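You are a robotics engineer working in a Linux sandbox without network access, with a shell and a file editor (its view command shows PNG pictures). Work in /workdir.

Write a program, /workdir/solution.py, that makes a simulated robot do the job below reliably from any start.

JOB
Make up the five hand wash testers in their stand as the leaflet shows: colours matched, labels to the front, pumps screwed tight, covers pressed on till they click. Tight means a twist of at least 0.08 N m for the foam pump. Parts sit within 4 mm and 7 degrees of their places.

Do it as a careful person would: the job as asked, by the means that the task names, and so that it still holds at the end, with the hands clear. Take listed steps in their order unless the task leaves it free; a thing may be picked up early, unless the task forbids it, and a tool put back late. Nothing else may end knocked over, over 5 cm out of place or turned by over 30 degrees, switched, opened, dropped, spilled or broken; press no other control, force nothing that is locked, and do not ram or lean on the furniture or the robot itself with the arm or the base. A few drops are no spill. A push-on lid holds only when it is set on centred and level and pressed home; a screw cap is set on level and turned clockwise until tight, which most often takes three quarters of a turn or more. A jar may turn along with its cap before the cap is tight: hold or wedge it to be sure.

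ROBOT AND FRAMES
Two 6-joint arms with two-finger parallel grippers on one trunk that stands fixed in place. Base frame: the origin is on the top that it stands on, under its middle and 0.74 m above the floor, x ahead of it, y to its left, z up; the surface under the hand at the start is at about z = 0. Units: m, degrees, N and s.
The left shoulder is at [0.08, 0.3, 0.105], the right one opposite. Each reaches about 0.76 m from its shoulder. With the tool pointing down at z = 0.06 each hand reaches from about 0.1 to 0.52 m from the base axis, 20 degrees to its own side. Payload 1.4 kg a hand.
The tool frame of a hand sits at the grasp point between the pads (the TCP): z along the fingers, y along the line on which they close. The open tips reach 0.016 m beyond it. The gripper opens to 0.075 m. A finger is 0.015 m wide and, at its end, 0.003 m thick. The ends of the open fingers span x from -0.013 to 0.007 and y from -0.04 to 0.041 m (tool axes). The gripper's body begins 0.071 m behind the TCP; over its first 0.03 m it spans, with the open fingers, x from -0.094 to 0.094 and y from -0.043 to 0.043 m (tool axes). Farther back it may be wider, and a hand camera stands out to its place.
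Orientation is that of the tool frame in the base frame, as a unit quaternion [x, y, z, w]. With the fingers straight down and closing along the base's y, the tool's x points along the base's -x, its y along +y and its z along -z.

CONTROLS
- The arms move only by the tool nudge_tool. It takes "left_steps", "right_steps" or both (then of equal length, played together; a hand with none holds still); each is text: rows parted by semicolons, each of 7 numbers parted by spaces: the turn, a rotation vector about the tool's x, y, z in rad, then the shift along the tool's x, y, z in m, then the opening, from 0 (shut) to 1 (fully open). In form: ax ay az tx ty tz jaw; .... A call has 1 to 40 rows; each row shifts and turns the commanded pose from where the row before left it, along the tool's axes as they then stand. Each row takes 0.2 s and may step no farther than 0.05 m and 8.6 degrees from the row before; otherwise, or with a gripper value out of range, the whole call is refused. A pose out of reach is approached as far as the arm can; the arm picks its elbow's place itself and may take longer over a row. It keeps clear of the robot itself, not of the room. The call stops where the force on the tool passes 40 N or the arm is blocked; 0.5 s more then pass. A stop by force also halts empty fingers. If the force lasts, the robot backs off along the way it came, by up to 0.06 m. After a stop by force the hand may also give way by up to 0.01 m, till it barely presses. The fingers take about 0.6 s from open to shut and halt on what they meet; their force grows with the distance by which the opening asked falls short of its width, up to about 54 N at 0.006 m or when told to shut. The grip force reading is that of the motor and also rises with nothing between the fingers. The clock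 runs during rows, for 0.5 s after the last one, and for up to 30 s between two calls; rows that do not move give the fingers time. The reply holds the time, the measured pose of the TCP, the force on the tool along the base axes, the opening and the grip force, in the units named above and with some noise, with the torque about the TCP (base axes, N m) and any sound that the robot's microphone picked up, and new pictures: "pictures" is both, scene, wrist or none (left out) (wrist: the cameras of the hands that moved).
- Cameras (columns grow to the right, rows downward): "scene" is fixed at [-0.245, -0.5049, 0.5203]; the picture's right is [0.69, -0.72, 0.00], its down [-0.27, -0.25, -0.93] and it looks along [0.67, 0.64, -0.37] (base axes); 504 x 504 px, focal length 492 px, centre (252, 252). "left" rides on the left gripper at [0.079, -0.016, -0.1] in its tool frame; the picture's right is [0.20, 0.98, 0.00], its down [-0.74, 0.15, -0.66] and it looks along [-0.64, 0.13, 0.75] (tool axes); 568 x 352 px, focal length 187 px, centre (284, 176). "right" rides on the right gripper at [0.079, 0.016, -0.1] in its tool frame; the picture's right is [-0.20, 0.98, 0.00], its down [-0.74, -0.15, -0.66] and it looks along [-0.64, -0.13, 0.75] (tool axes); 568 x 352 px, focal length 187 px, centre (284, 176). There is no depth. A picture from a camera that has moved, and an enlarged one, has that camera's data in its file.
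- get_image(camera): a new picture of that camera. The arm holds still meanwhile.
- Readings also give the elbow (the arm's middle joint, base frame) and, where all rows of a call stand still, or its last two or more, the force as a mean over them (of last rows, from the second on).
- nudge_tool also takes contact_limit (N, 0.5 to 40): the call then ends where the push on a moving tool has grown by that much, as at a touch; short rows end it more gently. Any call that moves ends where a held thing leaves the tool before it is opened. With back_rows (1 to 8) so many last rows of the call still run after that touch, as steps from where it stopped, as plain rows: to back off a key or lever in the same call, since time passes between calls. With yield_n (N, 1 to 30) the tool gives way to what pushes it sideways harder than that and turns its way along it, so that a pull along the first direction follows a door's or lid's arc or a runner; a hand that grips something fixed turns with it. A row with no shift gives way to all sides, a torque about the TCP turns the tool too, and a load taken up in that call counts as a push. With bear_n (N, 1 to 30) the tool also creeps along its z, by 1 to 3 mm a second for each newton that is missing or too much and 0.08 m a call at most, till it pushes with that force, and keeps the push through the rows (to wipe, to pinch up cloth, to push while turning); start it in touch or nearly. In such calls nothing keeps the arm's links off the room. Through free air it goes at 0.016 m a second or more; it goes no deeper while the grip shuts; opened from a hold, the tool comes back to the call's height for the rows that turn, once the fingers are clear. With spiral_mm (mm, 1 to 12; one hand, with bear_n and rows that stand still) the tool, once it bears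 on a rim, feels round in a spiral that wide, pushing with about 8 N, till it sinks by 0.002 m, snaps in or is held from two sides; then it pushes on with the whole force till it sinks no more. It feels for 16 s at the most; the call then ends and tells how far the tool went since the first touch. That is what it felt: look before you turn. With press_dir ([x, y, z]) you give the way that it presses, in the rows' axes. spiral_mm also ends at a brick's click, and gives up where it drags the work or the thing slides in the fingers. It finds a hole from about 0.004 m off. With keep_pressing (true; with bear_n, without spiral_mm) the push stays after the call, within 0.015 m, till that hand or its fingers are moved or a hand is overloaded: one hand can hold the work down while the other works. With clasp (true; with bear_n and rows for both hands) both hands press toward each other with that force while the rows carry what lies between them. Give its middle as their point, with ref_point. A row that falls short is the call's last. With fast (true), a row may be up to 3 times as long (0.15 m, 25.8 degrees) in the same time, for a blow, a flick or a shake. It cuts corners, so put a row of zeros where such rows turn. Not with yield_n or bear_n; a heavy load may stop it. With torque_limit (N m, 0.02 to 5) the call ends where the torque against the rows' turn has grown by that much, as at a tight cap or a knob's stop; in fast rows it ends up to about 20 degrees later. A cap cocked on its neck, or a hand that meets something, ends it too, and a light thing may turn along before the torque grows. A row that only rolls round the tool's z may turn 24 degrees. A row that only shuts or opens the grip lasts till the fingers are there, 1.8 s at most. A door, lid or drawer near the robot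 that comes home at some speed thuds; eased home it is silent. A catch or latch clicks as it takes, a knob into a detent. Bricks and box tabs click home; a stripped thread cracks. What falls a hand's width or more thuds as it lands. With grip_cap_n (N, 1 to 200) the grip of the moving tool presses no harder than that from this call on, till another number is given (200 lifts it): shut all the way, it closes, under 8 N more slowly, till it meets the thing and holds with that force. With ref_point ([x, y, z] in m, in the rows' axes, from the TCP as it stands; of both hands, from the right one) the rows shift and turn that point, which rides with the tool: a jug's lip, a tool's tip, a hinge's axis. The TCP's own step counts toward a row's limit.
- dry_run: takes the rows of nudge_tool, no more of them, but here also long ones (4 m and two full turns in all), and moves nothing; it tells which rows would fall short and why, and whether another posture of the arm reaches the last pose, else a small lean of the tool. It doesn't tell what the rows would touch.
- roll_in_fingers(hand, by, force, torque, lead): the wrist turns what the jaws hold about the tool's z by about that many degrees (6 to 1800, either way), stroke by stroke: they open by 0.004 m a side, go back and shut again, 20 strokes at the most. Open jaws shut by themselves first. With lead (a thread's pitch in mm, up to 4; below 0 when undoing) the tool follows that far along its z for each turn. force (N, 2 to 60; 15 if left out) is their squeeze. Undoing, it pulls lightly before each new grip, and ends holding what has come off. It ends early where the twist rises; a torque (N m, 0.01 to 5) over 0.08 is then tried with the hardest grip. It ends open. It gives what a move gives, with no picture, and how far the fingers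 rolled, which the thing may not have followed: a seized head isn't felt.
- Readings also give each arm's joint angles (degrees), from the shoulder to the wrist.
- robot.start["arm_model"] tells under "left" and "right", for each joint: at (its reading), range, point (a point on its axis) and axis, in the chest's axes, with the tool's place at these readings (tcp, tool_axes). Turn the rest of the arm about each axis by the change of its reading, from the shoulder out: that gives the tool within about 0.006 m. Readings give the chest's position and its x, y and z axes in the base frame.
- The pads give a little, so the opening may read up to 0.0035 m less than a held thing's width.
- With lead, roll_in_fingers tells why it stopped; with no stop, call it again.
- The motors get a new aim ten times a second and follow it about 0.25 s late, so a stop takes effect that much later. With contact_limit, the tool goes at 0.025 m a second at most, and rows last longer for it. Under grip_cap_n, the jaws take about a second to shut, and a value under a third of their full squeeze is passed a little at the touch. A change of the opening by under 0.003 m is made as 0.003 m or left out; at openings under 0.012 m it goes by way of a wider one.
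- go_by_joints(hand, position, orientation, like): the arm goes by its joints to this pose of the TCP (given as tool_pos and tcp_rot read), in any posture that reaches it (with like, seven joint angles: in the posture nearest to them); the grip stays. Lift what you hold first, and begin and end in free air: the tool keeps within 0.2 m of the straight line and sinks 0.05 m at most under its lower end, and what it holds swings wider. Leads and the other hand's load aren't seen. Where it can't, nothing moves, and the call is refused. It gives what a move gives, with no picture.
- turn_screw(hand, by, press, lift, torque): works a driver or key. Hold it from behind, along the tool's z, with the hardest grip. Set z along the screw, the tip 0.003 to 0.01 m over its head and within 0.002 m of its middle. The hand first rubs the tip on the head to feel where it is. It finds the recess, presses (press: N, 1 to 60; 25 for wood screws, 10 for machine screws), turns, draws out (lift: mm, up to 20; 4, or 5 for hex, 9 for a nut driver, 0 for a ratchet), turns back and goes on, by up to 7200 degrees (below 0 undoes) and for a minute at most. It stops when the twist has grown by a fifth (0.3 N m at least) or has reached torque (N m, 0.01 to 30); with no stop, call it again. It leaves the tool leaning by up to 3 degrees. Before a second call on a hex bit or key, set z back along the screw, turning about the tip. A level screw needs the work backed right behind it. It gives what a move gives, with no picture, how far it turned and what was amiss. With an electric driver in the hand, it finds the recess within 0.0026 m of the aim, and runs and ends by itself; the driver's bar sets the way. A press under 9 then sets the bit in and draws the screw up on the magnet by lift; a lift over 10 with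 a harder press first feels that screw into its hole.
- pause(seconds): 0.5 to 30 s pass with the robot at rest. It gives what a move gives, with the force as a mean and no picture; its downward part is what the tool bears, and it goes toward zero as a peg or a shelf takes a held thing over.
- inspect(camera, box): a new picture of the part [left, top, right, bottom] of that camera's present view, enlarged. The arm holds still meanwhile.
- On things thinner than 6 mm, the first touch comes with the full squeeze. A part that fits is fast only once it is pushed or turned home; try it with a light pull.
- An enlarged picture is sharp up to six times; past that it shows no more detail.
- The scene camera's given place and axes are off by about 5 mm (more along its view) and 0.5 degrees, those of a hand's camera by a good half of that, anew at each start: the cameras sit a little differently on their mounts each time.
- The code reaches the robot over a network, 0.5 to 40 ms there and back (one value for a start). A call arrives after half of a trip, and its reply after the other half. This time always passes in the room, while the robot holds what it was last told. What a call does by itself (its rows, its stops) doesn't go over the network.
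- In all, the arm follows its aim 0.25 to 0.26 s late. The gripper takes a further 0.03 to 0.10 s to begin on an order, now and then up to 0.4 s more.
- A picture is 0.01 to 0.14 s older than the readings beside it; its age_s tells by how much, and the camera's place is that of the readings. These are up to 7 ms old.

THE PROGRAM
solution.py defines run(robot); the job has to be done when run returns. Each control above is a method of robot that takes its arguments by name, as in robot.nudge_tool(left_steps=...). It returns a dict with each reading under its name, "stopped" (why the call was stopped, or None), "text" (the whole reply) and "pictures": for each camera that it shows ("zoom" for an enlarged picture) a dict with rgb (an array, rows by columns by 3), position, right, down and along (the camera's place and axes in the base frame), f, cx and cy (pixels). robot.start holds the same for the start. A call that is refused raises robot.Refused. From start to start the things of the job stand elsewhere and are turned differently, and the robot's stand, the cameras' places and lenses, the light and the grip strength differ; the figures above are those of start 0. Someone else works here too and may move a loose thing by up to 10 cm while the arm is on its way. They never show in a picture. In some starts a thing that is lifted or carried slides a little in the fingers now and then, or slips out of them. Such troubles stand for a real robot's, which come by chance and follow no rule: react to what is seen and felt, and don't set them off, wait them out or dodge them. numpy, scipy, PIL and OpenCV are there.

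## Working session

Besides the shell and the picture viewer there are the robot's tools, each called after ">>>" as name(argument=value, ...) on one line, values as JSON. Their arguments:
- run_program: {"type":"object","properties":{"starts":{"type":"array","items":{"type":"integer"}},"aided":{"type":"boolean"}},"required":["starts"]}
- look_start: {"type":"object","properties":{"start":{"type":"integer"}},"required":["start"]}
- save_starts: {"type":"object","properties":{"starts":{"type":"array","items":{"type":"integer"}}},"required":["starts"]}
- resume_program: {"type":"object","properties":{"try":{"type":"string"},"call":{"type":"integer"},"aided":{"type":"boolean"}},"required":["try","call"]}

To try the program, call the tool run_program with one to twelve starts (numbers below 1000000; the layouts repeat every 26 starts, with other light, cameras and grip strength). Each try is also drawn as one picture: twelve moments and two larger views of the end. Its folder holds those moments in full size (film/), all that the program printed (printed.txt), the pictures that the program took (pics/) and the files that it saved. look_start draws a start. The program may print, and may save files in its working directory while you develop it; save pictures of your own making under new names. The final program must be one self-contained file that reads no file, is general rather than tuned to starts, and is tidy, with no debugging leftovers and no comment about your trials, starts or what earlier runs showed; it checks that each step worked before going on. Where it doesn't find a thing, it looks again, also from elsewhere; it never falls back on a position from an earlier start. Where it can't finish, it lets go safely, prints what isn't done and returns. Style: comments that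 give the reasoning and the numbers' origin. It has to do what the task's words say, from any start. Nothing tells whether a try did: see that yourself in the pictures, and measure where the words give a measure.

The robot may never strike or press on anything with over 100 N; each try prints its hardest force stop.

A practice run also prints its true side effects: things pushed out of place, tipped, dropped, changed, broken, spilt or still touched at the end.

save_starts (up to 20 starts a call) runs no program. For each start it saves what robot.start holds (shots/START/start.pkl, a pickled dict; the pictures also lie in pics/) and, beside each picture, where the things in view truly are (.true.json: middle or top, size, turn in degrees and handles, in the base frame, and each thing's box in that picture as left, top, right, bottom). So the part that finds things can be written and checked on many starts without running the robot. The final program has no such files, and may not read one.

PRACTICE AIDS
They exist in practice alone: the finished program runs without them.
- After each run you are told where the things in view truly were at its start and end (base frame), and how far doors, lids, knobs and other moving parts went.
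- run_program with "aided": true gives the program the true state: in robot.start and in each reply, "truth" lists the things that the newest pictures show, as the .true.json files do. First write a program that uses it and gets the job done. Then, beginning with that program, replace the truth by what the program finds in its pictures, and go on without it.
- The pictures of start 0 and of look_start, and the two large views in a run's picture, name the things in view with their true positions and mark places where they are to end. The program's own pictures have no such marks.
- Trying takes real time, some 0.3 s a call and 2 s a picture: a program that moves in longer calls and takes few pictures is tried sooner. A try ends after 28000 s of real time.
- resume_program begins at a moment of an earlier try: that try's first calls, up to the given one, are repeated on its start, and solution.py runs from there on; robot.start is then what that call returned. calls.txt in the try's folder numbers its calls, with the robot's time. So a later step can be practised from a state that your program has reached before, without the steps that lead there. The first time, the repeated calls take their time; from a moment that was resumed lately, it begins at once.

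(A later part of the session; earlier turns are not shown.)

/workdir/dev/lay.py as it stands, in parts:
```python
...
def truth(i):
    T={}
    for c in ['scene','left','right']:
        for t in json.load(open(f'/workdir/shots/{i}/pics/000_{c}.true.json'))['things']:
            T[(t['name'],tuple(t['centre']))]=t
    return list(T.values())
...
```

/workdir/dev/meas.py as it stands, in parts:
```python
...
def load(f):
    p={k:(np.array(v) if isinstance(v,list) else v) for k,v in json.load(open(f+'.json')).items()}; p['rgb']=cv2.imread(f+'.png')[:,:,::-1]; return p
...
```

```bash
cd /workdir && for f in build.py log.py full.py r2.py rp.py lay.py t19.py ed.py sv.py crop.py calls.py; do echo "## $f"; cat dev/$f; done; ls runs | tail -40; df -h /workdir | tail -1
```

```text
## build.py
# python3 dev/build.py [extra files...] [path/ckN.pkl]: src/*.py (+ dev files for practice) -> solution.py
import glob,sys,os
parts=[open(f).read().strip('\n') if f.endswith('.py') else f'RESUME={os.path.abspath(f)!r}' for f in sorted(glob.glob('/workdir/src/*.py'))+sys.argv[1:]]
open('/workdir/solution.py','w').write('\n\n\n'.join(parts)+'\n')
## log.py
import pickle,time
RESUME=None
class Logged:
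    """practice only: records every call"""
    def __init__(s,robot):
        s.r=robot; s.start=robot.start; s.Refused=robot.Refused; s.calls=[]; s.truth=robot.start.get('truth'); s.t=0
    def __getattr__(s,name):
        def call(**kw):
            if name=='nudge_tool': kw.setdefault('pictures','none')
            try: r=getattr(s.r,name)(**kw)
            except s.Refused as e: s.calls.append((name,kw,str(e))); raise
            s.t=r.get('time',s.t)
            if r.get('truth'): s.truth=r['truth']
            q=dict(r); q['pictures']={c:dict(p,rgb=cv2.imencode('.png',np.ascontiguousarray(p['rgb']),[cv2.IMWRITE_PNG_COMPRESSION,1])[1]) for c,p in r.get('pictures',{}).items()}
            s.calls.append((name,kw,q)); return r
        return call
    def dump(s): pickle.dump((s.start,s.calls,RESUME),open('log.pkl','wb'))
    def checkpoint(s,S):
        G={id(v):k for k,v in globals().items() if isinstance(v,(type,Shape,Kind,Thing))}
        class P(pickle.Pickler):
            def persistent_id(_,o): return 'robot' if o is s else G.get(id(o))
        with open(f'ck{len(s.calls)+s.base}.pkl','wb') as f: fs=S.__dict__.pop('first_survey',None); P(f).dump(S)
    base=0
    def n(s): return len(s.calls)+s.base
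    def save(s,name,data): open(name,"wb").write(data)
    def resume(s,path):
        s.base=int(path.split('/ck')[-1][:-4]); return load_checkpoint(path,s)
def load_checkpoint(path,robot):
    class U(pickle.Unpickler):
        def persistent_load(_,k): return robot if k=='robot' else globals()[k]
    return U(open(path,'rb')).load()
def mm(v,k=MM): return np.round(np.array(v,float)/k,1).tolist()
def mmdeg(g): return ' '.join(f'{v/MM:.1f}' for v in g[:3])+' / '+' '.join(f'{v/DEG:.1f}' for v in g[3:])
## full.py
import traceback
NM={'bottle':'tester bottle','pump':'foam pump','cover':'pump cover'}
def instrument(robot,trace):
    def note(*a): trace.append(f'{robot.t:5.0f}s c{robot.n()} '+' '.join(map(str,a)))
    def tr(part):
        T=[t for t in (robot.truth or []) if t['name']==NM[part.kind.name]]
        if not T: return ''
        c=place(part.frame,part.shape.middle); t=min(T,key=lambda t:size(np.array(t['centre'])-c)); return f"true-est {mm(t['centre']-c)} z{t['centre'][2]} yaw{t['yaw']} tilt{t['tilt']}"
    def wrap_(cls,name,before=None,after=None):
        f=getattr(cls,name)
        def g(s,*a,**k):
            if before: before(s,*a,**k)
            try: r=f(s,*a,**k)
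            except Trouble as e:
                robot.why=str(e)
                if not hasattr(e,'told') and 'torque' not in str(e): e.told=1; note('!!',name,e)
                raise
            if after: after(s,r,*a,**k)
            return r
        setattr(cls,name,g)
    def tilt(T): return round(math.degrees(math.acos(min(1,-T[2,2]))))
    wrap_(Job,'advance',before=lambda s,parts: robot.checkpoint(s))
    wrap_(Handler,'take',lambda s,p,c: note('TAKE',p.name,c.arm.side,f'cost {c.cost:.1f} tilt {tilt(p.frame@c.grasp)} lean {lean_of(p.frame)/DEG:.0f} facing {p.facing:.1f}',mm(p.frame[:3,3]),tr(p)),
          lambda s,r,p,c: note('  held',mm(c.arm.width),'share',robot.share,mmdeg(gap(inverse(c.grasp)@pose(p.kind.grip),p.state@pose(p.kind.grip))),tr(p)))
    wrap_(Planner,'destination',after=lambda s,r,arm,*c,**k: note('  to','home' if r[0] else ('stopover',mm(r[1][:3,3]),round(lean_of(r[1])/DEG)),'tilt',tilt(r[1]@inverse(arm.held.state))))
    def gate0(s,arm,*a): robot.mark=robot.n()
    wrap_(Handler,'pass_gate',gate0,lambda s,r,arm,spin,h,tol: note('  gate',mm(h),'OK' if r else 'CAUGHT','n',(robot.n()-robot.mark)//3,mmdeg(gap(arm.held.goal@spin,arm.held.frame)),tr(arm.held)))
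    wrap_(Handler,'measure',after=lambda s,r,arm,p,g: note('  measure',p.name,r if r is None else mm(r),'share',robot.share,'twist',getattr(robot,'twist',None),tr(p)))
    wrap_(Job,'stroke',after=lambda s,r,arm,*a: robot.why and note('    stop:',robot.why[:110]),before=lambda s,*a: setattr(robot,'why',''))
    wrap_(Job,'screw',lambda s,p: note('SCREW',p.name),lambda s,r,p: note('  fast',p.fast))
    wrap_(Job,'press',lambda s,p: note('PRESS',p.name),lambda s,r,p: note('  fast',p.fast,'force',robot.peak))
    def lr0(s): robot.lr=(robot.n(),[p.name for p in s.world.things if not p.found],[(p.colour,round(p.facing,1)) for p in s.world.bottles if p.facing<1.5],[p for p in s.world.parts if not p.found])
    wrap_(Surveyor,'look_round',lr0,lambda s,r: robot.n()>robot.lr[0] and note('LOOKED ROUND from',*robot.lr[:3],[(p.name,p.found,mm(p.frame[:3,3]),round(lean_of(p.frame)/DEG),tr(p)) for p in robot.lr[3]]))
    def ex0(s,arm,p): robot.st=p.state
    def ex1(s,r,arm,p):
        robot.share=round(float(r),2); g=gap(robot.st@pose(p.kind.grip),p.state@pose(p.kind.grip))
        if p is arm.held and (size(g[:3])>2.5*MM or size(g[3:])>4*DEG or r<.35): note('    slid',mmdeg(g),'share',robot.share,tr(p))
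    wrap_(Handler,'examine',ex0,ex1)
    seen=[]
    def shot(s,r,*a):
        hands=[arm.frame[:3,3] for arm in s.arms]
        for t in robot.truth or []:
            c=np.array(t['centre']); old=[x for x in seen if x[0]==t['name']]
            if min([size(x[1]-c) for x in old]+[1])>.004:
                seen.append((t['name'],c))
                if t['name'] in list(NM.values())+['tester stand','pump holder'] and (t['name']!='foam pump' or abs(c[2]-.081)>.003) and old and robot.n()>22 and min(size(h-c) for h in hands)>.075 and not (RESUME and len(robot.calls)<12): note('  TRUE NEW',t['name'],mm(c),t['yaw'],t.get('tilt'))
    wrap_(World,'shoot',after=shot)
    def fu0(s,pic,sup,w): robot.was={p:(p.found,p.frame) for p in s.parts}
    def fu1(s,r,pic,sup,w):
        for p,(f,T) in robot.was.items():
            if f!=p.found or size(gap(T,p.frame)[:3])>2*MM: note('  MOVED',p.name,p.found,mmdeg(gap(T,p.frame)),sup.get(p),tr(p))
    wrap_(World,'follow_up',fu0,fu1)
    wrap_(World,'turn_about',lambda s,t: robot.n()>24 and t.facing>.3 and note('  FLIP',t.name,t.facing))
    def sent(s,r,aims,**k):
        if s.opening==0: robot.twist=s.reading('ft_torque')[2]
        if s.opening==0 and not s.held and s.reading('contact_force')[2]>3: robot.peak=s.reading('contact_force')[2]
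        h=[l for l in s.reply['text'].splitlines() if l.startswith('heard')]
        if h: note('  ',h)
    robot.peak=0; wrap_(Arm,'send',after=sent)
    robot.moves=[]
    def f0(s,path,pace=1.0,free=True,**k): robot.f=(s.side,s.q.copy(),np.array(path[-1]),s.sag.copy(),free,pace,bool(s.held))
    wrap_(Arm,'follow',f0,lambda s,r,*a,**k: robot.moves.append(robot.f+(s.q.copy(),)))
    return note
def MAIN(J):
    if not RESUME: J.first_survey()
    J.work(); J.finish()
def run(robot):
    robot=Logged(robot); trace=[]; note=instrument(robot,trace); t0=time.process_time(); w0=time.time()
    try:
        if RESUME:
            J=robot.resume(RESUME)
            for p in J.world.parts: p.__dict__={**vars(Part(p.kind,p.colour,p.base)),**p.__dict__}
        else: J=Job(robot)
        MAIN(J)
    except Exception:
        trace.append(traceback.format_exc()); print(traceback.format_exc(limit=-2)[-500:])
    finally:
        robot.dump(); robot.save('trace.txt','\n'.join(trace).encode()+b'\n'); robot.save('moves.pkl',pickle.dumps(robot.moves)); robot.trace=trace; print('cpu %.0f wall %.0f'%(time.process_time()-t0,time.time()-w0))
## r2.py
# replay a run through the current src + dev file; keeps pictures with overlays
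exec(open('/workdir/dev/rp.py').read())
import traceback
exec(open('/workdir/dev/log.py').read()); Logged=lambda r:r
for f in sys.argv[2].split(','): exec(compile(open(f).read(),f,'exec'))
R=Replay(sys.argv[1]); R.dump=R.checkpoint=R.save=lambda *a:None; RESUME=R.resumed; R.base=int(RESUME.split('/ck')[-1][:-4]) if RESUME else 0; R.n=lambda:R.k+R.base; R.resume=lambda p:load_checkpoint(p,R)
if 'CK' in os.environ: RESUME=sys.argv[1]+'/ck'+os.environ['CK']+'.pkl'; R.k=int(os.environ['CK'])-R.base
class Calls:
    def __len__(s): return R.k
    def __getitem__(s,i): return CALLS[i]
SHOTS=[]; SC=int(os.environ.get("SC",1))
_fit=World.fit
def fit(self,*ps):
    r=_fit(self,*ps); globals()['W']=self
    for i,p in enumerate(ps):
        k=R.n()-len(ps)+1+i
        if not WANT or k in WANT: SHOTS.append((k,draw(p,self.known(),self.known(),SC))); PICS[k]=p
    return r
PICS={}; WANT=[int(v) for v in os.environ.get('WANT','').split()]
_shoot=World.shoot
def shoot(*a):
    if WANT and R.n()>=max(WANT): raise End()
    return _shoot(*a)
World.shoot=shoot
World.fit=fit
try: run(R)
except End: print('end of log')
except Exception as e:
    traceback.print_exc(limit=-2); tb=e.__traceback__
    while tb.tb_next: tb=tb.tb_next
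    L=tb.tb_frame.f_locals
def show(ks=None,cols=3,w=None):
    d=dict(SHOTS); tile([d[k] if w is None else cv2.resize(d[k],None,fx=w/d[k].shape[0],fy=w/d[k].shape[0],interpolation=cv2.INTER_AREA) for k in ks or sorted(d)],cols)
if len(sys.argv)>3: exec(sys.argv[3])
## rp.py
# offline replay helpers
import pickle,sys,glob,time,os
os.environ["OPENBLAS_NUM_THREADS"]="1"
for f in sorted(glob.glob('/workdir/src/*.py')): exec(compile(open(f).read(),f,'exec'))
np.set_printoptions(precision=2,suppress=True,linewidth=170)
class End(BaseException): pass
class Replay:
    class Refused(Exception): pass
    def __init__(s,d):
        s.d=d; s.start,s.calls,s.resumed=(pickle.load(open(d+'/log.pkl','rb'))+(None,))[:3]; s.k=0; F=iter(sorted((f for f in glob.glob(d+'/pics/*.png') if '/000_' not in f),key=lambda f:int(f.split('/')[-1].split('_')[0])))
        s.files={k+1:{c:next(F,None) for c in sorted(r['pictures'])} for k,(n,kw,r) in enumerate(s.calls) if not isinstance(r,str)}; s.truth=s.start.get('truth'); s.t=0
    def __getattr__(s,name):
        def call(**kw):
            while s.k<len(s.calls) and s.calls[s.k][0]!=name: print('   (skip',s.k+1,s.calls[s.k][0],'wanted',name,')'); s.k+=1
            if s.k>=len(s.calls): raise End()
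            n,k0,r=s.calls[s.k]; s.k+=1
            if isinstance(r,str): raise s.Refused(r)
            r=dict(r); s.t=r.get('time',s.t); s.truth=r.get('truth') or s.truth
            r['pictures']={c:dict(p,rgb=cv2.imdecode(p['rgb'],1) if 'rgb' in p else cv2.imread(s.files[s.k][c])[:,:,::-1]) for c,p in r['pictures'].items()}
            return r
        return call
def draw(p,things,blockers,sc=1):
    im=cv2.resize((255*(np.clip(p.rgb,0,255)/255)**.7).astype(np.uint8)[:,:,::-1],None,fx=sc,fy=sc,interpolation=cv2.INTER_CUBIC).copy()
    for o in things:
        for look,X,n in outline(p,o,blockers+p.screens,spacing=5/sc):
            for u in p.project(X)[0]: cv2.circle(im,tuple(np.round(((u+.5)*sc-.5)*16).astype(int)),10,(255,255,0),-1,16,4)
    return im
def tile(ims,cols,out='/workdir/dev/m.png'):
    h=max(i.shape[0] for i in ims);w=max(i.shape[1] for i in ims); ims=[np.pad(i,((0,h-i.shape[0]),(0,w-i.shape[1]),(0,0))) for i in ims]
    ims+=[0*ims[0]]*(-len(ims)%cols); cv2.imwrite(out,np.vstack([np.hstack(ims[k:k+cols]) for k in range(0,len(ims),cols)]))
NAMES={'bottle':'tester bottle','pump':'foam pump','cover':'pump cover','stand':'tester stand'}
def compare(W,truth):
    # errors after the best planar alignment
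    rows=[]
    for t in W.known():
        nm=NAMES.get(t.name.split()[-1]); c=place(t.frame,t.shape.middle); T=[x for x in truth if x['name']==nm]
        if T: x=min(T,key=lambda x:size(x['centre']-c)); rows.append((t,c,np.array(x['centre']),x))
    if len(rows)<3: return 'too few'
    A=np.array([r[1] for r in rows]);B=np.array([r[2] for r in rows]); w=np.ones(len(A))
    for it in range(6):
        x=np.linalg.lstsq(np.vstack([np.c_[w,0*w,-A[:,1]*w],np.c_[0*w,w,A[:,0]*w]]),np.r_[(B-A)[:,0]*w,(B-A)[:,1]*w],rcond=None)[0]
        e=B-A-np.c_[x[0]-x[2]*A[:,1],x[1]+x[2]*A[:,0],0*w]; d=np.linalg.norm(e,axis=1)/MM; w=1/(1+(d/3)**2)
    bad=[f'{r[0].name}:{dd:.0f}mm' for r,dd in zip(rows,d) if dd>4]
    bad+=[f'{r[0].name}:yaw{wrap(yaw_of(r[0].frame)+x[2]-r[3]["yaw"]*DEG)/DEG:.0f}' for r in rows if r[0].shape in(BOTTLE,STAND) and abs(wrap(yaw_of(r[0].frame)+x[2]-r[3]['yaw']*DEG))>4*DEG]
    return f'gauge {x[0]/MM:.0f},{x[1]/MM:.0f},{x[2]/DEG:.1f} median {np.median(d):.1f} bad {bad} missing {[t.name for t in W.things if not t.found]}'
## lay.py
import json,glob,numpy as np
def truth(i):
    T={}
    for c in ['scene','left','right']:
        for t in json.load(open(f'/workdir/shots/{i}/pics/000_{c}.true.json'))['things']:
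            T[(t['name'],tuple(t['centre']))]=t
    return list(T.values())
if __name__=='__main__':
  for i in range(28):
    T=truth(i)
    print('--',i)
    for n in sorted(set(t['name'] for t in T)):
        print('  ',n,' '.join(f"({t['centre'][0]:.3f},{t['centre'][1]:.3f},{t['centre'][2]:.3f},{t['yaw']:.0f}{',T%d'%t['tilt'] if t['tilt'] else ''})" for t in T if t['name']==n), set(tuple(t['size']) for t in T if t['name']==n))
## t19.py
exec(open('/workdir/dev/rp.py').read())
from lay import truth
ims=[]
for d in sys.argv[1:]:
    R=Replay(d); S=Surveyor(R); W=S.world; t=time.time()
    try: st=S.first_survey()
    except End: print(d,'short'); continue
    print(d,'%.0fs'%(time.time()-t),compare(W,truth(int(d.split('start')[1])%26)))
    data={}
    for p in st:
        for nm,things in (('wood',[W.stand]),('rack',[W.rack]),('orange',[W.bottles[4],W.covers[4]])):
            for t in things:
                if not t.found: continue
                s=t.shape.solids[-1 if nm=='rack' else 0]; rng=np.random.default_rng(0); u=rng.uniform(-.8,.8,(3000,3)); k=rng.integers(0,3,3000); u[np.arange(3000),k]=np.sign(u[np.arange(3000),k])*(.7 if t.shape is COVER else 1)
                X=place(t.frame,s.centre+u*s.half); px,dep=p.project(X); ok=p.shows(px,dep,3)&~hidden(p.frame[:3,3],X,W.known(t)+p.screens,.005)
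                if ok.any(): data.setdefault((nm,p.camera is W.camera and 's' or 'l' if p.camera is W.camera or p.camera is W.arms[0].lens else 'r'),[]).append(p.sample(px[ok][None])[0])
    pickle.dump(data,open(f'/workdir/dev/col_{d.split("start")[1]}.pkl','wb'))
## ed.py
def sub(f,a,b,n=1):
    f='/workdir/src/'+f if '/' not in f else f
    s=open(f).read(); assert s.count(a)>=1,(f,a); open(f,'w').write(s.replace(a,b) if n==0 else s.replace(a,b,n))
def cut(f,a,b,new):
    f='/workdir/src/'+f if '/' not in f else f
    s=open(f).read(); i=s.index(a); j=s.index(b,i+1) if b else len(s); open(f,'w').write(s[:i]+new+s[j:])
## sv.py
def MAIN(J):
    J.first_survey(); J.world.robot.checkpoint(J)
## crop.py
# python3 dev/crop.py part RUN:ck:call,call ... crops round a part in logged pictures, with the belief of that checkpoint
exec(open('/workdir/dev/rp.py').read()); exec(open('/workdir/dev/log.py').read())
ims=[]
for a in sys.argv[2:]:
    d,ck,ks=a.split(':'); d='runs/'+d; R=Replay(d); J=load_checkpoint(f'{d}/ck{ck}.pkl',R); W=J.world; t=[p for p in W.things if p.name==sys.argv[1]][0]
    for k in map(int,ks.split(',')):
        for n,kw,r in R.calls[max(0,k-R.__dict__.get('base',0)-60):k]:
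            if not isinstance(r,str) and 'left_width' in r: [x.read(r) for x in W.arms]
        n,kw,r=R.calls[k-1]; D=dict(list(r['pictures'].values())[0]); D['rgb']=cv2.imdecode(D['rgb'],1); cam=W.camera if kw['camera']=='scene' else [x.lens for x in W.arms if x.side==kw['camera']][0]
        p=W.develop(D,kw['camera'],cam); px,dep=p.project(place(t.frame,t.shape.middle)[None]); x,y=px[0]; r=.11*p.f/dep[0]*2; M=np.float32([[200/r,0,200-2*x*200/r],[0,200/r,200-2*y*200/r]])
        ims.append(cv2.warpAffine(draw(p,W.known(),W.known(),2),M,(400,400),flags=cv2.INTER_CUBIC))
tile(ims,4)
## calls.py
import pickle,sys,numpy as np
np.set_printoptions(precision=2,suppress=True,linewidth=200)
st,calls=pickle.load(open(sys.argv[1]+'/log.pkl','rb'))[:2]; side=sys.argv[2]
for k in range(int(sys.argv[3]),int(sys.argv[4])):
    n,kw,r=calls[k-1]
    if isinstance(r,str): print(k,n,r); continue
    if side+'_tool_pos' not in r: print(k,n,list(r),r['text'][:200]); continue
    rows=kw.get(side+'_steps'); s=''
    if rows:
        R=np.array([[float(v) for v in x.split()] for x in rows.split(';')]); s=f'{len(R)} rows sum {np.degrees(R[:,:3].sum(0))} {R[:,3:6].sum(0)*1e3}'
    print(k,n[:5],r.get('time'),np.array(r[side+'_joint angles'])[[0,1,3,4,5,6]],np.array(r[side+'_tool_pos'])*1e3,'F',np.array(r[side+'_contact_force']),s,r['stopped'] or '')
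    if len(sys.argv)>5: print('    ',r['text'][:int(sys.argv[5])])
007_start0
008_start0
009_start8
010_start3
011_start3
012_start3
013_start0
013_start23
013_start6
014_start0
014_start13
014_start23
014_start25
014_start6
015_start15
016_start15
017_start15
018_start15
019_start15
020_start15
021_start15
021_start22
022_start22
023_start15
023_start22
024_start22
025_start1
025_start15
025_start2
025_start4
026_start11
026_start13
026_start14
026_start19
026_start20
026_start24
026_start5
026_start6
026_start8
026_start9
/dev/vda        252G  5.0G   77G   7% /
```

```bash
cd /workdir && python3 - <<'E'
import sys; sys.path.insert(0,'dev')
from lay import truth
import numpy as np, math
for i in [1,2,4,5,6,8,9,11,13,14,15,19,20,24]:
    T=truth(i)
    p=[t for t in T if t['name']=='foam pump' and t['tilt']>40]
    r=[t for t in T if t['name']=='pump holder']
    s=[t for t in T if t['name']=='tester stand']
    print(i,[(np.round(np.array(t['centre'])*1e3).tolist(),t['yaw'],t['tilt']) for t in p],'rack',[(np.round(np.array(t['centre'])*1e3).tolist(),t['yaw']) for t in r],'stand',[(np.round(np.array(t['centre'])*1e3).tolist(),t['yaw']) for t in s])
print(sorted(set(t['name'] for t in truth(1))))
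print(p)
E
ls runs/025_start1 runs/025_start1/film | head -60
```

```text
1 [([512.0, -261.0, 22.0], -121.0, 106)] rack [] stand [([319.0, 51.0, 17.0], -91.0)]
2 [([406.0, -272.0, 22.0], -173.0, 106)] rack [] stand [([239.0, 97.0, 17.0], -93.0)]
4 [([473.0, -208.0, 22.0], 53.0, 106)] rack [] stand [([249.0, 87.0, 17.0], -97.0)]
5 [([407.0, -169.0, 22.0], -126.0, 106)] rack [] stand [([221.0, 167.0, 17.0], -82.0)]
6 [([382.0, -286.0, 22.0], -133.0, 106)] rack [] stand [([234.0, 54.0, 17.0], -83.0)]
8 [([496.0, -268.0, 17.0], -122.0, 92)] rack [] stand [([302.0, 87.0, 17.0], -95.0)]
9 [([363.0, -254.0, 22.0], 138.0, 106)] rack [] stand [([153.0, 31.0, 17.0], -95.0)]
11 [([451.0, -209.0, 22.0], 134.0, 106)] rack [] stand [([302.0, 144.0, 17.0], -88.0)]
13 [([511.0, 83.0, 22.0], 62.0, 106)] rack [] stand [([288.0, 56.0, 17.0], -78.0)]
14 [([365.0, -256.0, 22.0], 34.0, 106)] rack [] stand [([205.0, 35.0, 17.0], -91.0)]
15 [([383.0, -178.0, 18.0], -155.0, 93)] rack [] stand [([223.0, 166.0, 17.0], -92.0)]
19 [([445.0, -277.0, 20.0], -87.0, 100)] rack [] stand [([290.0, 117.0, 17.0], -90.0)]
20 [([473.0, -257.0, 22.0], -152.0, 106)] rack [] stand [([297.0, 45.0, 17.0], -92.0)]
24 [([458.0, -225.0, 22.0], 143.0, 106)] rack [] stand [([285.0, 70.0, 17.0], -90.0)]
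['foam pump', 'pump cover', 'tester bottle', 'tester stand']
[{'name': 'foam pump', 'centre': [0.458, -0.225, 0.022], 'size': [0.033, 0.033, 0.102], 'yaw': 143.0, 'tilt': 106, 'foot_top_z': [-0.01, 0.054], 'box': [336, 112, 366, 193]}]
runs/025_start1:
calls.txt
ck130.pkl
ck160.pkl
ck180.pkl
ck210.pkl
ck22.pkl
ck241.pkl
ck290.pkl
ck326.pkl
ck384.pkl
ck416.pkl
ck462.pkl
ck497.pkl
ck54.pkl
ck542.pkl
ck549.pkl
ck551.pkl
ck553.pkl
ck581.pkl
ck594.pkl
ck98.pkl
film
film.png
log.pkl
moves.pkl
pics
printed.txt
solution.py
trace.txt

runs/025_start1/film:
00_0s.png
01_39s.png
02_86s.png
03_130s.png
04_185s.png
05_259s.png
06_327s.png
07_458s.png
08_636s.png
09_830s.png
10_921s.png
11_1038s.png
```

```bash
cd /workdir && cat dev/mm.py; python3 dev/crop.py "yellow pump" 026_start5:22:22 026_start6:22:22 026_start8:22:22 026_start9:22:22 026_start11:22:22 026_start13:22:22 026_start14:22:22 026_start19:22:22 2>&1 | tail -3; python3 dev/calls.py runs/026_start5 right 1 23 | cut -c1-150
```

```text
import sys,cv2,numpy as np
# usage: mm.py out cols scale files...
out=sys.argv[1]; cols=int(sys.argv[2]); sc=float(sys.argv[3]); fs=sys.argv[4:]
ims=[cv2.imread(f) for f in fs]
ims=[cv2.resize(i,None,fx=sc,fy=sc,interpolation=cv2.INTER_AREA if sc<1 else cv2.INTER_CUBIC) for i in ims]
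for i,f in zip(ims,fs): cv2.putText(i,f.split('/')[-1][:-4],(3,12),0,0.45,(0,255,255),1)
H=max(i.shape[0] for i in ims);W=max(i.shape[1] for i in ims)
rows=(len(ims)+cols-1)//cols
M=np.zeros((H*rows,W*cols,3),np.uint8)
for k,i in enumerate(ims): M[k//cols*H:k//cols*H+i.shape[0],k%cols*W:k%cols*W+i.shape[1]]=i
cv2.imwrite(out,M)
1 go_by 0.9 [ 0.5 26.  73.7 81.6 89.4  0.6] [ 398.  -294.7  120.9] F [ 0.1 -0.4  0.5]  
2 nudge 3.8 [ 0.5 26.  73.7 81.6 89.4  0.6] [ 398.  -294.7  120.9] F [-1.3  0.6  0.2]  
3 go_by 4.6 [ 0.5 26.  73.7 81.6 89.4  0.6] [ 398.  -294.7  120.9] F [ 0.4  0.8 -0.1]  
4 nudge 7.5 [  0.5 -37.7  91.5  84.   90.2   0.1] [ 209.5 -299.4  299.4] F [-1.1 -1.9 -1.6] 12 rows sum [  0.5  -43.33  -0.17] [ 133.42   -4.02 -246.0
5 nudge 9.5 [  0.5 -37.7  91.5  84.   90.2   0.1] [ 209.6 -299.3  299.5] F [-0.2 -1.8 -1.3]  
6 get_image ['stopped', 'text', 'taken', 'pictures'] taken
7 nudge 14.4 [  0.5 -37.7  91.4  84.   90.2   0.1] [ 209.6 -299.3  299.7] F [-0.4 -1.5 -2.3]  
8 get_image ['stopped', 'text', 'taken', 'pictures'] taken
9 nudge 20.6 [  0.6 -37.7  91.4  84.   90.2   0.2] [ 209.6 -299.2  299.8] F [-0.8 -1.7 -1.4]  
10 get_image ['stopped', 'text', 'taken', 'pictures'] taken
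11 nudge 23.1 [  0.6 -37.7  91.4  84.   90.2   0.2] [ 209.7 -299.2  299.9] F [-1.7 -1.1 -0.2]  
12 get_image ['stopped', 'text', 'taken', 'pictures'] taken
13 nudge 26.1 [  0.6 -37.7  91.4  84.   90.2   0.2] [ 209.6 -299.2  300.3] F [-0.6 -0.9 -1.8]  
14 nudge 28.1 [ 13.7 -20.8  96.6  84.7  88.5  13.9] [ 240.1 -240.7  229.5] F [-0.8  0.7 -0.8] 7 rows sum [-5.9  22.99  2.57] [14.39 55.82 77.46] 
15 get_image ['stopped', 'text', 'taken', 'pictures'] taken
16 nudge 32.9 [ 34.5  -8.2  88.   84.5 129.4 -86.1] [ 350.9 -269.1  299.9] F [1.9 0.9 1.2] 21 rows sum [  27.69   17.09 -119.67] [ -40.75 -141.24  -20
17 get_image ['stopped', 'text', 'taken', 'pictures'] taken
18 nudge 39.1 [26.7 11.9 69.5 83.4 51.7 63.4] [300.2 -29.7 280.4] F [2. 2. 4.] 28 rows sum [-56.26 -11.   157.11] [-109.64  228.03   34.98] 
19 get_image ['stopped', 'text', 'taken', 'pictures'] taken
20 nudge 41.6 [42.9 -1.8 73.8 82.5 62.7 42.6] [200.  -29.7 299.7] F [0.3 0.5 1.6] 9 rows sum [  2.87  -4.46 -39.42] [ 99.33 -19.2   -8.59] 
21 get_image ['stopped', 'text', 'taken', 'pictures'] taken
22 get_image ['stopped', 'text', 'taken', 'pictures'] taken
```

```bash
cd /workdir && python3 dev/crop.py "yellow pump" 026_start5:22:17,19,22 026_start6:22:17 026_start8:22:17 026_start9:22:17 026_start11:22:17 026_start13:22:8 026_start14:22:17 026_start19:22:17 026_start20:22:17 026_start24:22:17 2>&1 | tail -3
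```

```text
(no output)
```

View /workdir/dev/m.png

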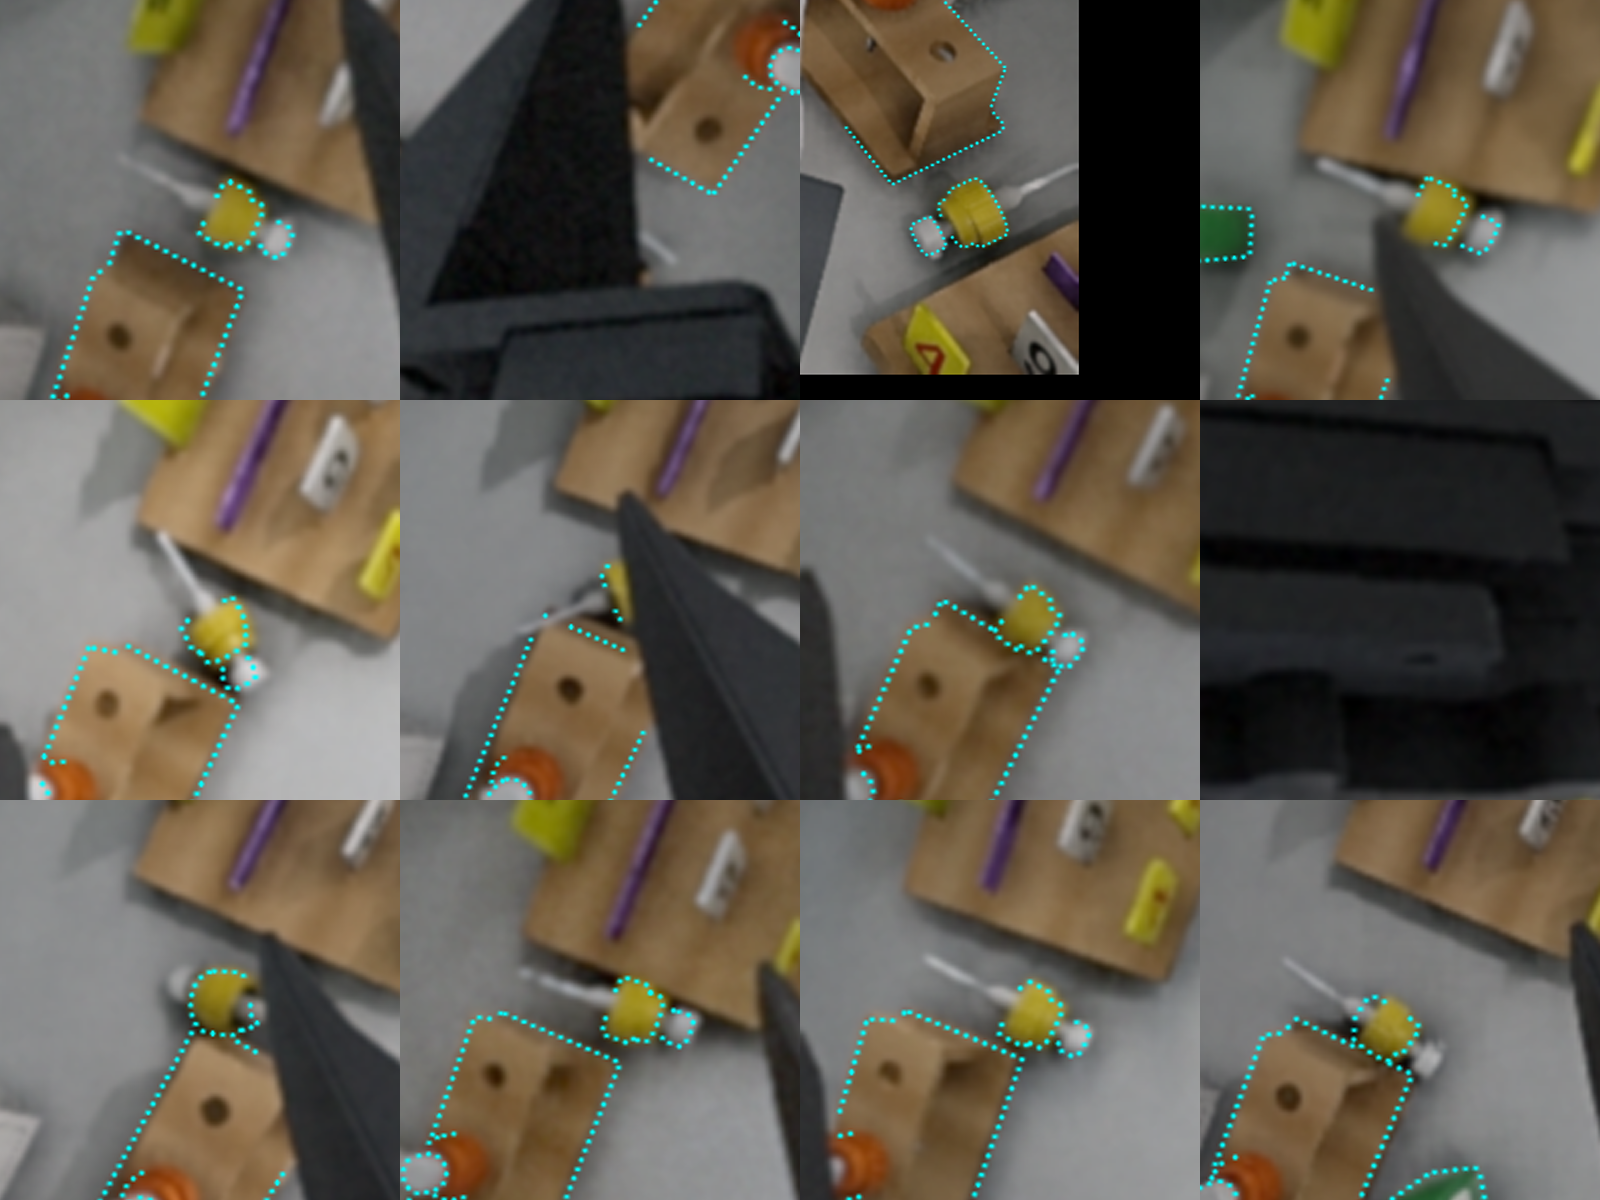

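```bash
cd /workdir && for s in 1 2 4 15; do echo "== $s"; grep -n -A7 -i "yellow pump" runs/025_start$s/trace.txt | cut -c1-190 | head -24; done; cat dev/plan1.py
```

```text
== 1
123:  843s c542 TAKE yellow pump right cost 43.9 tilt 41 lean 121 facing 0.0 [548.7, -238.1, 52.4] true-est [1.2, -1.2, -4.5] z0.022 yaw-121.0 tilt106
124:  853s c547   MOVED yellow pump True 8.4 2.6 -14.0 / -5.8 10.7 -0.2 [44. 17.] true-est [-1.6, -3.2, -0.1] z0.022 yaw-121.0 tilt106
125:  853s c547 !! take the yellow pump is not as it was
126:  857s c549 TAKE yellow pump right cost 50.6 tilt 48 lean 108 facing 0.0 [555.7, -234.3, 38.0] true-est [-1.6, -3.2, -0.1] z0.022 yaw-121.0 tilt106
127:  860s c551   MOVED yellow pump True -113.8 -146.8 -19.6 / 9.8 16.8 -110.8 [36. 12.] true-est [75.8, 70.6, 5.3] z0.022 yaw-121.0 tilt106
128:  860s c551 !! take the yellow pump is not as it was
129:  860s c551 TAKE yellow pump right cost 30.0 tilt 21 lean 91 facing 0.0 [441.9, -382.1, 17.7] true-est [75.8, 70.6, 5.3] z0.022 yaw-121.0 tilt106
130:  866s c553   MOVED yellow pump True 109.0 143.8 18.0 / -7.6 -15.9 112.1 [31.  0.] true-est [3.7, 1.2, 0.4] z0.022 yaw-121.0 tilt106
131:  866s c553 !! take the yellow pump is not as it was
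132:  866s c553 TAKE yellow pump right cost 35.6 tilt 36 lean 106 facing 0.0 [550.9, -238.3, 35.6] true-est [3.7, 1.2, 0.4] z0.022 yaw-121.0 tilt106
133-  886s c567   TRUE NEW figure four tile [415.0, -327.0, 32.0] -91.0 4
134-  886s c568   held 32.2 share 0.59 -4.2 -0.3 -2.9 / 0.7 -1.1 0.2 true-est [3.2, -1.0, 1.6] z0.021 yaw-154.0 tilt103
135-  886s c568   to ('stopover', [188.0, -137.6, 28.6], 100) tilt 29
136:  904s c581 TAKE yellow pump right cost 5.0 tilt 37 lean 107 facing 0.0 [180.8, -140.0, 37.4] true-est [1.5, -3.5, -0.3] z0.022 yaw-120.0 tilt106
137-  921s c594 !! follow a pose is out of the right arm's reach
138:  921s c594 TAKE yellow pump right cost 5.0 tilt 36 lean 106 facing 0.0 [180.3, -140.7, 36.4] true-est [1.5, -2.6, -0.0] z0.022 yaw-120.0 tilt106
139-  921s c594 !! take the right arm has no clear way
140:  921s c594 TAKE yellow pump right cost 5.0 tilt 36 lean 106 facing 0.0 [180.3, -140.7, 36.4] true-est [1.5, -2.6, -0.0] z0.022 yaw-120.0 tilt106
141-  921s c594 !! take the right arm has no clear way
142:  921s c594 TAKE yellow pump right cost 5.0 tilt 36 lean 106 facing 0.0 [180.3, -140.7, 36.4] true-est [1.5, -2.6, -0.0] z0.022 yaw-120.0 tilt106
143-  921s c594 !! take the right arm has no clear way
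144-  921s c594 TAKE pink cover left cost 0.2 tilt 10 lean 0 facing 0.0 [443.4, 231.1, -0.1] true-est [1.5, -2.1, 0.0] z0.017 yaw79.0 tilt0
145-  935s c605   held 30.5 share 0.86 -0.0 0.1 0.2 / -0.3 -0.4 0.4 true-est [1.0, -2.0, -0.1] z0.034 yaw79.0 tilt0
146-  935s c605   to home tilt 9
== 2
141:  976s c658 !! advance no hand can bring the yellow pump to its place
142:  976s c661 LOOKED ROUND from 658 ['yellow pump'] [] [('yellow pump', True, [242.1, 173.9, 33.1], 3, 'true-est [-4.9, -75.4, -8.9] z0.075 yaw-165.0 tilt0')]
143:  976s c661 SCREW yellow pump
144-  988s c668     stop: the left arm stopped: stopped in row 5 (left hand): the torque grew by the amount asked; the commanded pose is
145:  988s c670 !! measure the yellow pump is not in its place
146:  993s c676 LOOKED ROUND from 673 ['yellow pump'] [] [('yellow pump', True, [245.9, 167.6, 35.8], 7, 'true-est [4.6, 75.1, -11.2] z0.075 yaw-62.0 tilt0')]
147:  993s c676 SCREW yellow pump
148- 1005s c684     stop: the left arm stopped: stopped in row 2 (left hand): the torque grew by the amount asked; the commanded pose is
149: 1005s c686 !! measure the yellow pump is not in its place
150: 1010s c692 LOOKED ROUND from 689 ['yellow pump'] [] [('yellow pump', True, [246.3, 168.0, 37.5], 6, 'true-est [4.2, 75.2, -13.0] z0.075 yaw-62.0 tilt0')]
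151: 1010s c692 SCREW yellow pump
152- 1022s c700     stop: the left arm stopped: stopped in row 3 (left hand): the torque grew by the amount asked; the commanded pose is
153: 1022s c702 !! measure the yellow pump is not in its place
154: 1027s c708 LOOKED ROUND from 705 ['yellow pump'] [] [('yellow pump', True, [245.4, 168.5, 36.7], 5, 'true-est [4.2, 75.2, -12.3] z0.075 yaw-62.0 tilt0')]
155: 1027s c708 SCREW yellow pump
156- 1037s c715     stop: the left arm stopped: stopped in row 3 (left hand): the torque grew by the amount asked; the commanded pose is
157: 1037s c717 !! measure the yellow pump is not in its place
158: 1060s c729 LOOKED ROUND from 720 ['yellow pump'] [] [('yellow pump', True, [452.2, -292.5, 31.7], 103, 'true-est [-1.1, -0.1, 1.4] z0.022 yaw-173.0 tilt106')]
159: 1060s c729 !! advance no hand can bring the yellow pump to its place
160: 1076s c737 LOOKED ROUND from 729 ['yellow pump'] [] [('yellow pump', True, [453.2, -289.3, 33.6], 104, 'true-est [-1.5, -0.9, 0.9] z0.022 yaw-173.0 tilt106')]
161- 1076s c737 TAKE green cover left cost 0.2 tilt 10 lean 0 facing 0.0 [402.9, 228.9, -0.9] true-est [0.1, -0.9, 0.8] z0.017 yaw91.0 tilt0
162- 1098s c750   held 29.4 share 0.57 0.2 0.5 -0.0 / -0.2 0.4 0.0 true-est [-0.9, -1.4, 1.1] z0.035 yaw91.0 tilt0
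163- 1098s c750   to home tilt 10
164- 1107s c760   gate 33.0 OK n 2 0.5 0.7 33.3 / -0.3 -0.1 0.6 true-est [-1.4, -0.7, -0.3] z0.15 yaw108.0 tilt0
== 4
1:   97s c36 LOOKED ROUND from 22 ['yellow pump'] [] [('yellow pump', True, [430.3, -225.1, 55.2], 122, 'true-est [0.5, 8.6, -6.3] z0.022 yaw53.0 tilt106')]
2-   97s c36 TAKE green bottle left cost 0.1 tilt 10 lean 0 facing 12.0 [364.2, 33.9, 0.1] true-est [-1.1, 0.1, 0.6] z0.044 yaw-50.0 tilt0
3-  111s c41 !! take the green bottle is not as it was
4-  175s c75 LOOKED ROUND from 43 [] [('green', 0.0)] []
5-  175s c75 TAKE blue bottle left cost 0.4 tilt 10 lean 0 facing 34.2 [440.1, 257.4, -0.1] true-est [-2.1, -0.2, 0.9] z0.044 yaw76.0 tilt0
6-  193s c87   held 31.6 share 0.72 0.5 0.5 0.1 / 0.2 -0.3 0.5 true-est [-1.6, -0.3, 0.2] z0.058 yaw73.0 tilt0
7-  193s c87   to home tilt 10
8-  205s c100   gate 31.0 OK n 3 0.7 0.2 30.1 / 0.0 -0.1 0.0 true-est [-1.2, -0.7, -4.3] z0.077 yaw-97.0 tilt0
--
162: 1130s c797 !! advance no hand can bring the yellow pump to its place
163: 1130s c800 LOOKED ROUND from 797 ['yellow pump'] [] [('yellow pump', True, [265.0, 160.6, 24.1], 7, 'true-est [-10.9, -75.3, 0.5] z0.075 yaw-124.0 tilt0')]
164: 1130s c800 SCREW yellow pump
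165- 1141s c807     stop: the left arm stopped: stopped in row 3 (left hand): the torque grew by the amount asked; the commanded pose is
166: 1141s c809 !! measure the yellow pump is not in its place
167- 1181s c828   TRUE NEW tester leaflet [624.0, 70.0, 133.0] -90.0 0
168: 1221s c839 LOOKED ROUND from 812 ['yellow pump'] [] [('yellow pump', True, [512.5, -526.6, 27.1], 99, 'true-est [-33.8, 268.7, 2.6] z0.022 yaw53.0 tilt106')]
169: 1221s c839 TAKE yellow pump right cost 42.1 tilt 39 lean 99 facing 0.0 [512.5, -526.6, 27.1] true-est [-33.8, 268.7, 2.6] z0.022 yaw53.0 tilt106
170: 1230s c841   MOVED yellow pump True -114.2 130.0 12.4 / -4.2 -12.3 127.6 [32.  0.] true-est [108.8, 222.2, -0.8] z0.022 yaw53.0 tilt106
171: 1230s c841 !! take the yellow pump is not as it was
172: 1230s c841 TAKE yellow pump right cost 41.5 tilt 21 lean 109 facing 0.0 [398.4, -396.5, 39.5] true-est [108.8, 222.2, -0.8] z0.022 yaw53.0 tilt106
173: 1235s c843   MOVED yellow pump False 0.0 0.0 0.0 / 0.0 0.0 0.0 [33.  0.] true-est [108.8, 222.2, -0.8] z0.022 yaw53.0 tilt106
174: 1235s c843 !! take the yellow pump is not as it was
175: 1278s c861 LOOKED ROUND from 843 ['yellow pump'] [] [('yellow pump', True, [431.8, -199.6, 53.7], 121, 'true-est [-1.5, -0.1, -5.5] z0.022 yaw53.0 tilt106')]
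176: 1278s c861 TAKE yellow pump right cost 30.6 tilt 9 lean 121 facing 0.0 [431.8, -199.6, 53.7] true-est [-1.5, -0.1, -5.5] z0.022 yaw53.0 tilt106
== 15
109:  806s c499 !! advance no hand can bring the yellow pump to its place
110-  806s c502   TRUE NEW figure nine tile [308.0, -291.0, 32.0] -91.0 0
111-  806s c502   TRUE NEW figure seven tile [307.0, -347.0, 32.0] -91.0 0
112-  806s c502   TRUE NEW figure four tile [310.0, -235.0, 32.0] -91.0 0
113-  806s c502   TRUE NEW figure five tile [306.0, -403.0, 32.0] -91.0 0
114:  806s c502 LOOKED ROUND from 499 ['yellow pump'] [] [('yellow pump', True, [227.7, 246.4, 33.2], 5, 'true-est [1.5, 75.2, -8.8] z0.075 yaw43.0 tilt0')]
115:  806s c502 SCREW yellow pump
116-  819s c509     stop: the left arm stopped: stopped in row 7 (left hand): the torque grew by the amount asked; the commanded pose is
117:  819s c511 !! measure the yellow pump is not in its place
118:  827s c519 LOOKED ROUND from 514 ['yellow pump'] [] [('yellow pump', True, [418.3, -215.3, 21.4], 94, 'true-est [0.2, 1.1, 0.2] z0.018 yaw-155.0 tilt93')]
119:  827s c519 !! advance no hand can bring the yellow pump to its place
120:  827s c522 LOOKED ROUND from 519 ['yellow pump'] [] [('yellow pump', True, [417.8, -215.8, 20.9], 94, 'true-est [0.4, 1.4, 0.3] z0.018 yaw-155.0 tilt93')]
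121-  827s c522 TAKE blue cover left cost 0.2 tilt 10 lean 0 facing 0.0 [347.0, 202.7, -0.5] true-est [0.1, 0.3, 0.4] z0.017 yaw96.0 tilt0
122-  835s c524   TRUE NEW tester leaflet [572.0, 168.0, 133.0] -91.0 0
123-  835s c524   TRUE NEW pump holder [405.0, -15.0, 36.0] -1.0 0
124-  845s c533   held 29.6 share 0.81 -0.0 0.3 -0.5 / 0.2 -0.7 0.2 true-est [-0.4, 0.1, 1.6] z0.035 yaw97.0 tilt1
125-  845s c533   to home tilt 8
126-  854s c540   gate 33.0 OK n 1 1.1 -0.2 32.3 / 0.2 -0.2 -0.1 true-est [-0.4, 1.2, -0.2] z0.149 yaw-42.0 tilt2
127-  858s c543     slid 0.0 0.0 -0.4 / 0.2 0.4 0.2 share 0.34 true-est [-1.2, 0.5, -0.7] z0.13 yaw-42.0 tilt2
--
137:  891s c571   MOVED yellow pump False 0.0 0.0 0.0 / 0.0 0.0 0.0 [15.  5.] true-est [-1.0, 2.4, 0.3] z0.018 yaw-155.0 tilt93
138-  896s c574   TRUE NEW figure one tile [354.0, -320.0, 32.0] -91.0 0
139-  896s c575   held 29.6 share 0.72 0.3 0.6 0.2 / -0.1 -0.0 0.5 true-est [-0.7, -1.0, -0.2] z0.036 yaw83.0 tilt0
140-  896s c575   to home tilt 10
# offline: planner over true layouts
exec(open('/workdir/dev/rp.py').read())
from lay import truth
def build(i):
    class R: start=pickle.load(open(f'/workdir/shots/{i}/start.pkl','rb'))
    S=Surveyor(R); W=S.world; T=truth(i)
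    def of(n): return [t for t in T if t['name']==n]
    s=of('tester stand')[0]; W.lay(W.stand,standing(*s['centre'][:2],0,s['yaw']*DEG),1,1)
    for p,t in zip(W.bottles,of('tester bottle')): W.lay(p,standing(*t['centre'][:2],0,t['yaw']*DEG),1,1)
    for p,t in zip(W.covers,of('pump cover')): W.lay(p,standing(*t['centre'][:2]),1,1)
    up=[t for t in of('foam pump') if t['tilt']<20]
    for p,t in zip(W.pumps,up): W.lay(p,standing(*t['centre'][:2],.014),1,1)
    if len(up)>=2:
        sp=np.array([t['centre'] for t in up])*(1,1,0); al=np.linalg.svd(sp-sp.mean(0))[2][0]; al*=np.sign(al[1]); top=sp[np.argmax(sp[:,1])]
        W.lay(W.rack,standing(*(top-al*.1),math.atan2(al[1],al[0])),1,1)
    S.planner.fence_in(); return S,W
if __name__=='__main__':
  for i in map(int,sys.argv[1:]):
    S,W=build(i); t=time.time(); out=[]
    for group in (W.bottles,W.pumps,W.covers):
        todo=[p for p in group if p.found]
        while todo:
            plans=[(S.planner.carry(p),p) for p in todo]; c,p=min(plans,key=lambda x:x[0].cost)
            T=p.frame@c.grasp; out.append(f"{c.arm.side[0]}{c.cost:.1f}/{math.degrees(math.acos(min(1,-T[2,2]))):.0f}{'s' if len(c.ends)>1 else ''}")
            W.belief.put(p,p.goal,p.base); todo.remove(p)
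        out.append('|')
    print(i,'%.0fs'%(time.time()-t),*out,flush=True)
```

```bash
cd /workdir && python3 dev/calls.py runs/025_start1 right 582 596 | cut -c1-230; python3 - <<'E'
import pickle,numpy as np,re,glob,collections
st,calls=pickle.load(open('runs/025_start1/log.pkl','rb'))[:2]
print(st['arm_model']['right']['range'])
for k in (584,586,590,592,594): 
    r=calls[k-1][2]; print(k,[l for l in r['text'].splitlines() if not re.match(r'(left|right|chest|time)',l)], [x for x in r if not re.match('left|right',x)])
C=collections.Counter()
for d in glob.glob('runs/025_*'):
    for n,kw,r in pickle.load(open(d+'/log.pkl','rb'))[1]:
        t=r if isinstance(r,str) else r['text']
        for l in t.splitlines():
            if not re.match(r'(left|right|chest|time)',l): C[re.sub(r'[-\d.]+','#',l)[:260]]+=1
for l,c in C.most_common(): print(c,l)
E
```

```text
582 nudge 907.6 [ -7.7 -25.8 130.6  84.7  55.7 -48.8] [ 158.7 -246.7  116.2] F [0.1 0.  2.1] 31 rows sum [ -6.86 -20.69 178.75] [-75.26  65.1   -8.49] 
583 get_image ['stopped', 'text', 'taken', 'truth', 'pictures'] taken
584 nudge 909.3 [-11.6 -29.5 132.4  87.2  55.6 -77.7] [ 161.4 -261.2  108.5] F [1.8 1.  1.9] 40 rows sum [  1.4   -1.33 -31.45] [ -0.84 -37.16  24.64] 
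585 nudge 911.0 [ -9.9 -27.2 133.4  83.8  55.3 -59.4] [ 158.7 -252.7  104.3] F [ 0.3 -0.7  1.2] 13 rows sum [-1.42 -0.16 34.54] [-8.3   7.13 18.69] 
586 get_image ['stopped', 'text', 'taken', 'truth', 'pictures'] taken
587 nudge 912.5 [-14.4 -28.1 133.5  87.4  55.2 -86.2] [ 164.8 -266.1  101.8] F [ 0.8 -0.1  1.5] 40 rows sum [  0.02  -0.3  -48.  ] [  4.74 -35.14 -11.12] 
588 nudge 914.6 [-11.1 -25.3 134.8  81.6  54.8 -60.7] [ 162.8 -254.3   95. ] F [-0.6 -1.5  1.6] 17 rows sum [-1.39 -0.13 48.12] [-8.95  9.29 30.05] 
589 get_image ['stopped', 'text', 'taken', 'truth', 'pictures'] taken
590 nudge 916.3 [-17.3 -26.8 134.8  87.2  55.4 -96.6] [ 168.5 -272.7   93. ] F [-0.5 -0.4 -2.4] 38 rows sum [-0.21 -0.64 -0.04] [ -4.02 -25.38  -0.16] 
591 nudge 917.0 [ -17.5  -26.8  134.8   87.3   55.5 -100.8] [ 171.3 -273.6   92.6] F [-1.7  0.5 -1.3] 40 rows sum [ -1.21  -0.19 -14.05] [ -7.54 -45.65  -8.29] 
592 nudge 918.5 [-15.9 -25.8 135.3  83.8  55.6 -84.9] [ 170.  -271.    88.7] F [ 0.  -0.9 -0.5] 5 rows sum [ 0.63  0.29 14.  ] [1.24 1.73 7.69] 
593 nudge 919.8 [ -21.3  -25.9  135.    87.2   56.6 -115.4] [ 182.1 -285.    88.6] F [ 0.2  1.1 -1.3] 40 rows sum [-1.26  0.69 -0.24] [ -4.16 -37.16   1.07] 
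594 nudge 920.8 [ -21.3  -26.   134.9   87.3   56.6 -115.3] [ 181.9 -284.9   89.1] F [ 0.9  0.8 -2.1] 2 rows sum [ 0.5  -0.26  0.23] [-1.5   0.3  -1.31] 
595 nudge 923.6 [ -21.3  -26.   134.9   87.3   56.6 -115.3] [ 182.  -285.1   89.2] F [ 1.3  1.9 -0.9] 38 rows sum [ 44.17  -8.85 -99.5 ] [-100.58  -90.75 -282.93] 
[[-148.0, 173.0], [-88.0, 118.0], [0.0, 0.0], [2.0, 175.0], [-88.0, 88.0], [2.0, 178.0], [-118.0, 118.0]]
584 [] ['stopped', 'text', 'time', 'chest position', 'chest axes', 'truth', 'pictures']
586 ['taken'] ['stopped', 'text', 'taken', 'truth', 'pictures']
590 [] ['stopped', 'text', 'time', 'chest position', 'chest axes', 'truth', 'pictures']
592 [] ['stopped', 'text', 'time', 'chest position', 'chest axes', 'truth', 'pictures']
594 [] ['stopped', 'text', 'time', 'chest position', 'chest axes', 'truth', 'pictures']
1258 # times; it has an f, cx and cy of its own
467 taken
30 stopped in row # (left hand): the torque grew by the amount asked; the commanded pose is now the measured one
24 row # steps farther than a row can; nothing moved
12 heard: snap
8 stopped in row # (right hand): the torque grew by the amount asked; the commanded pose is now the measured one
1 heard: thud, thud
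```

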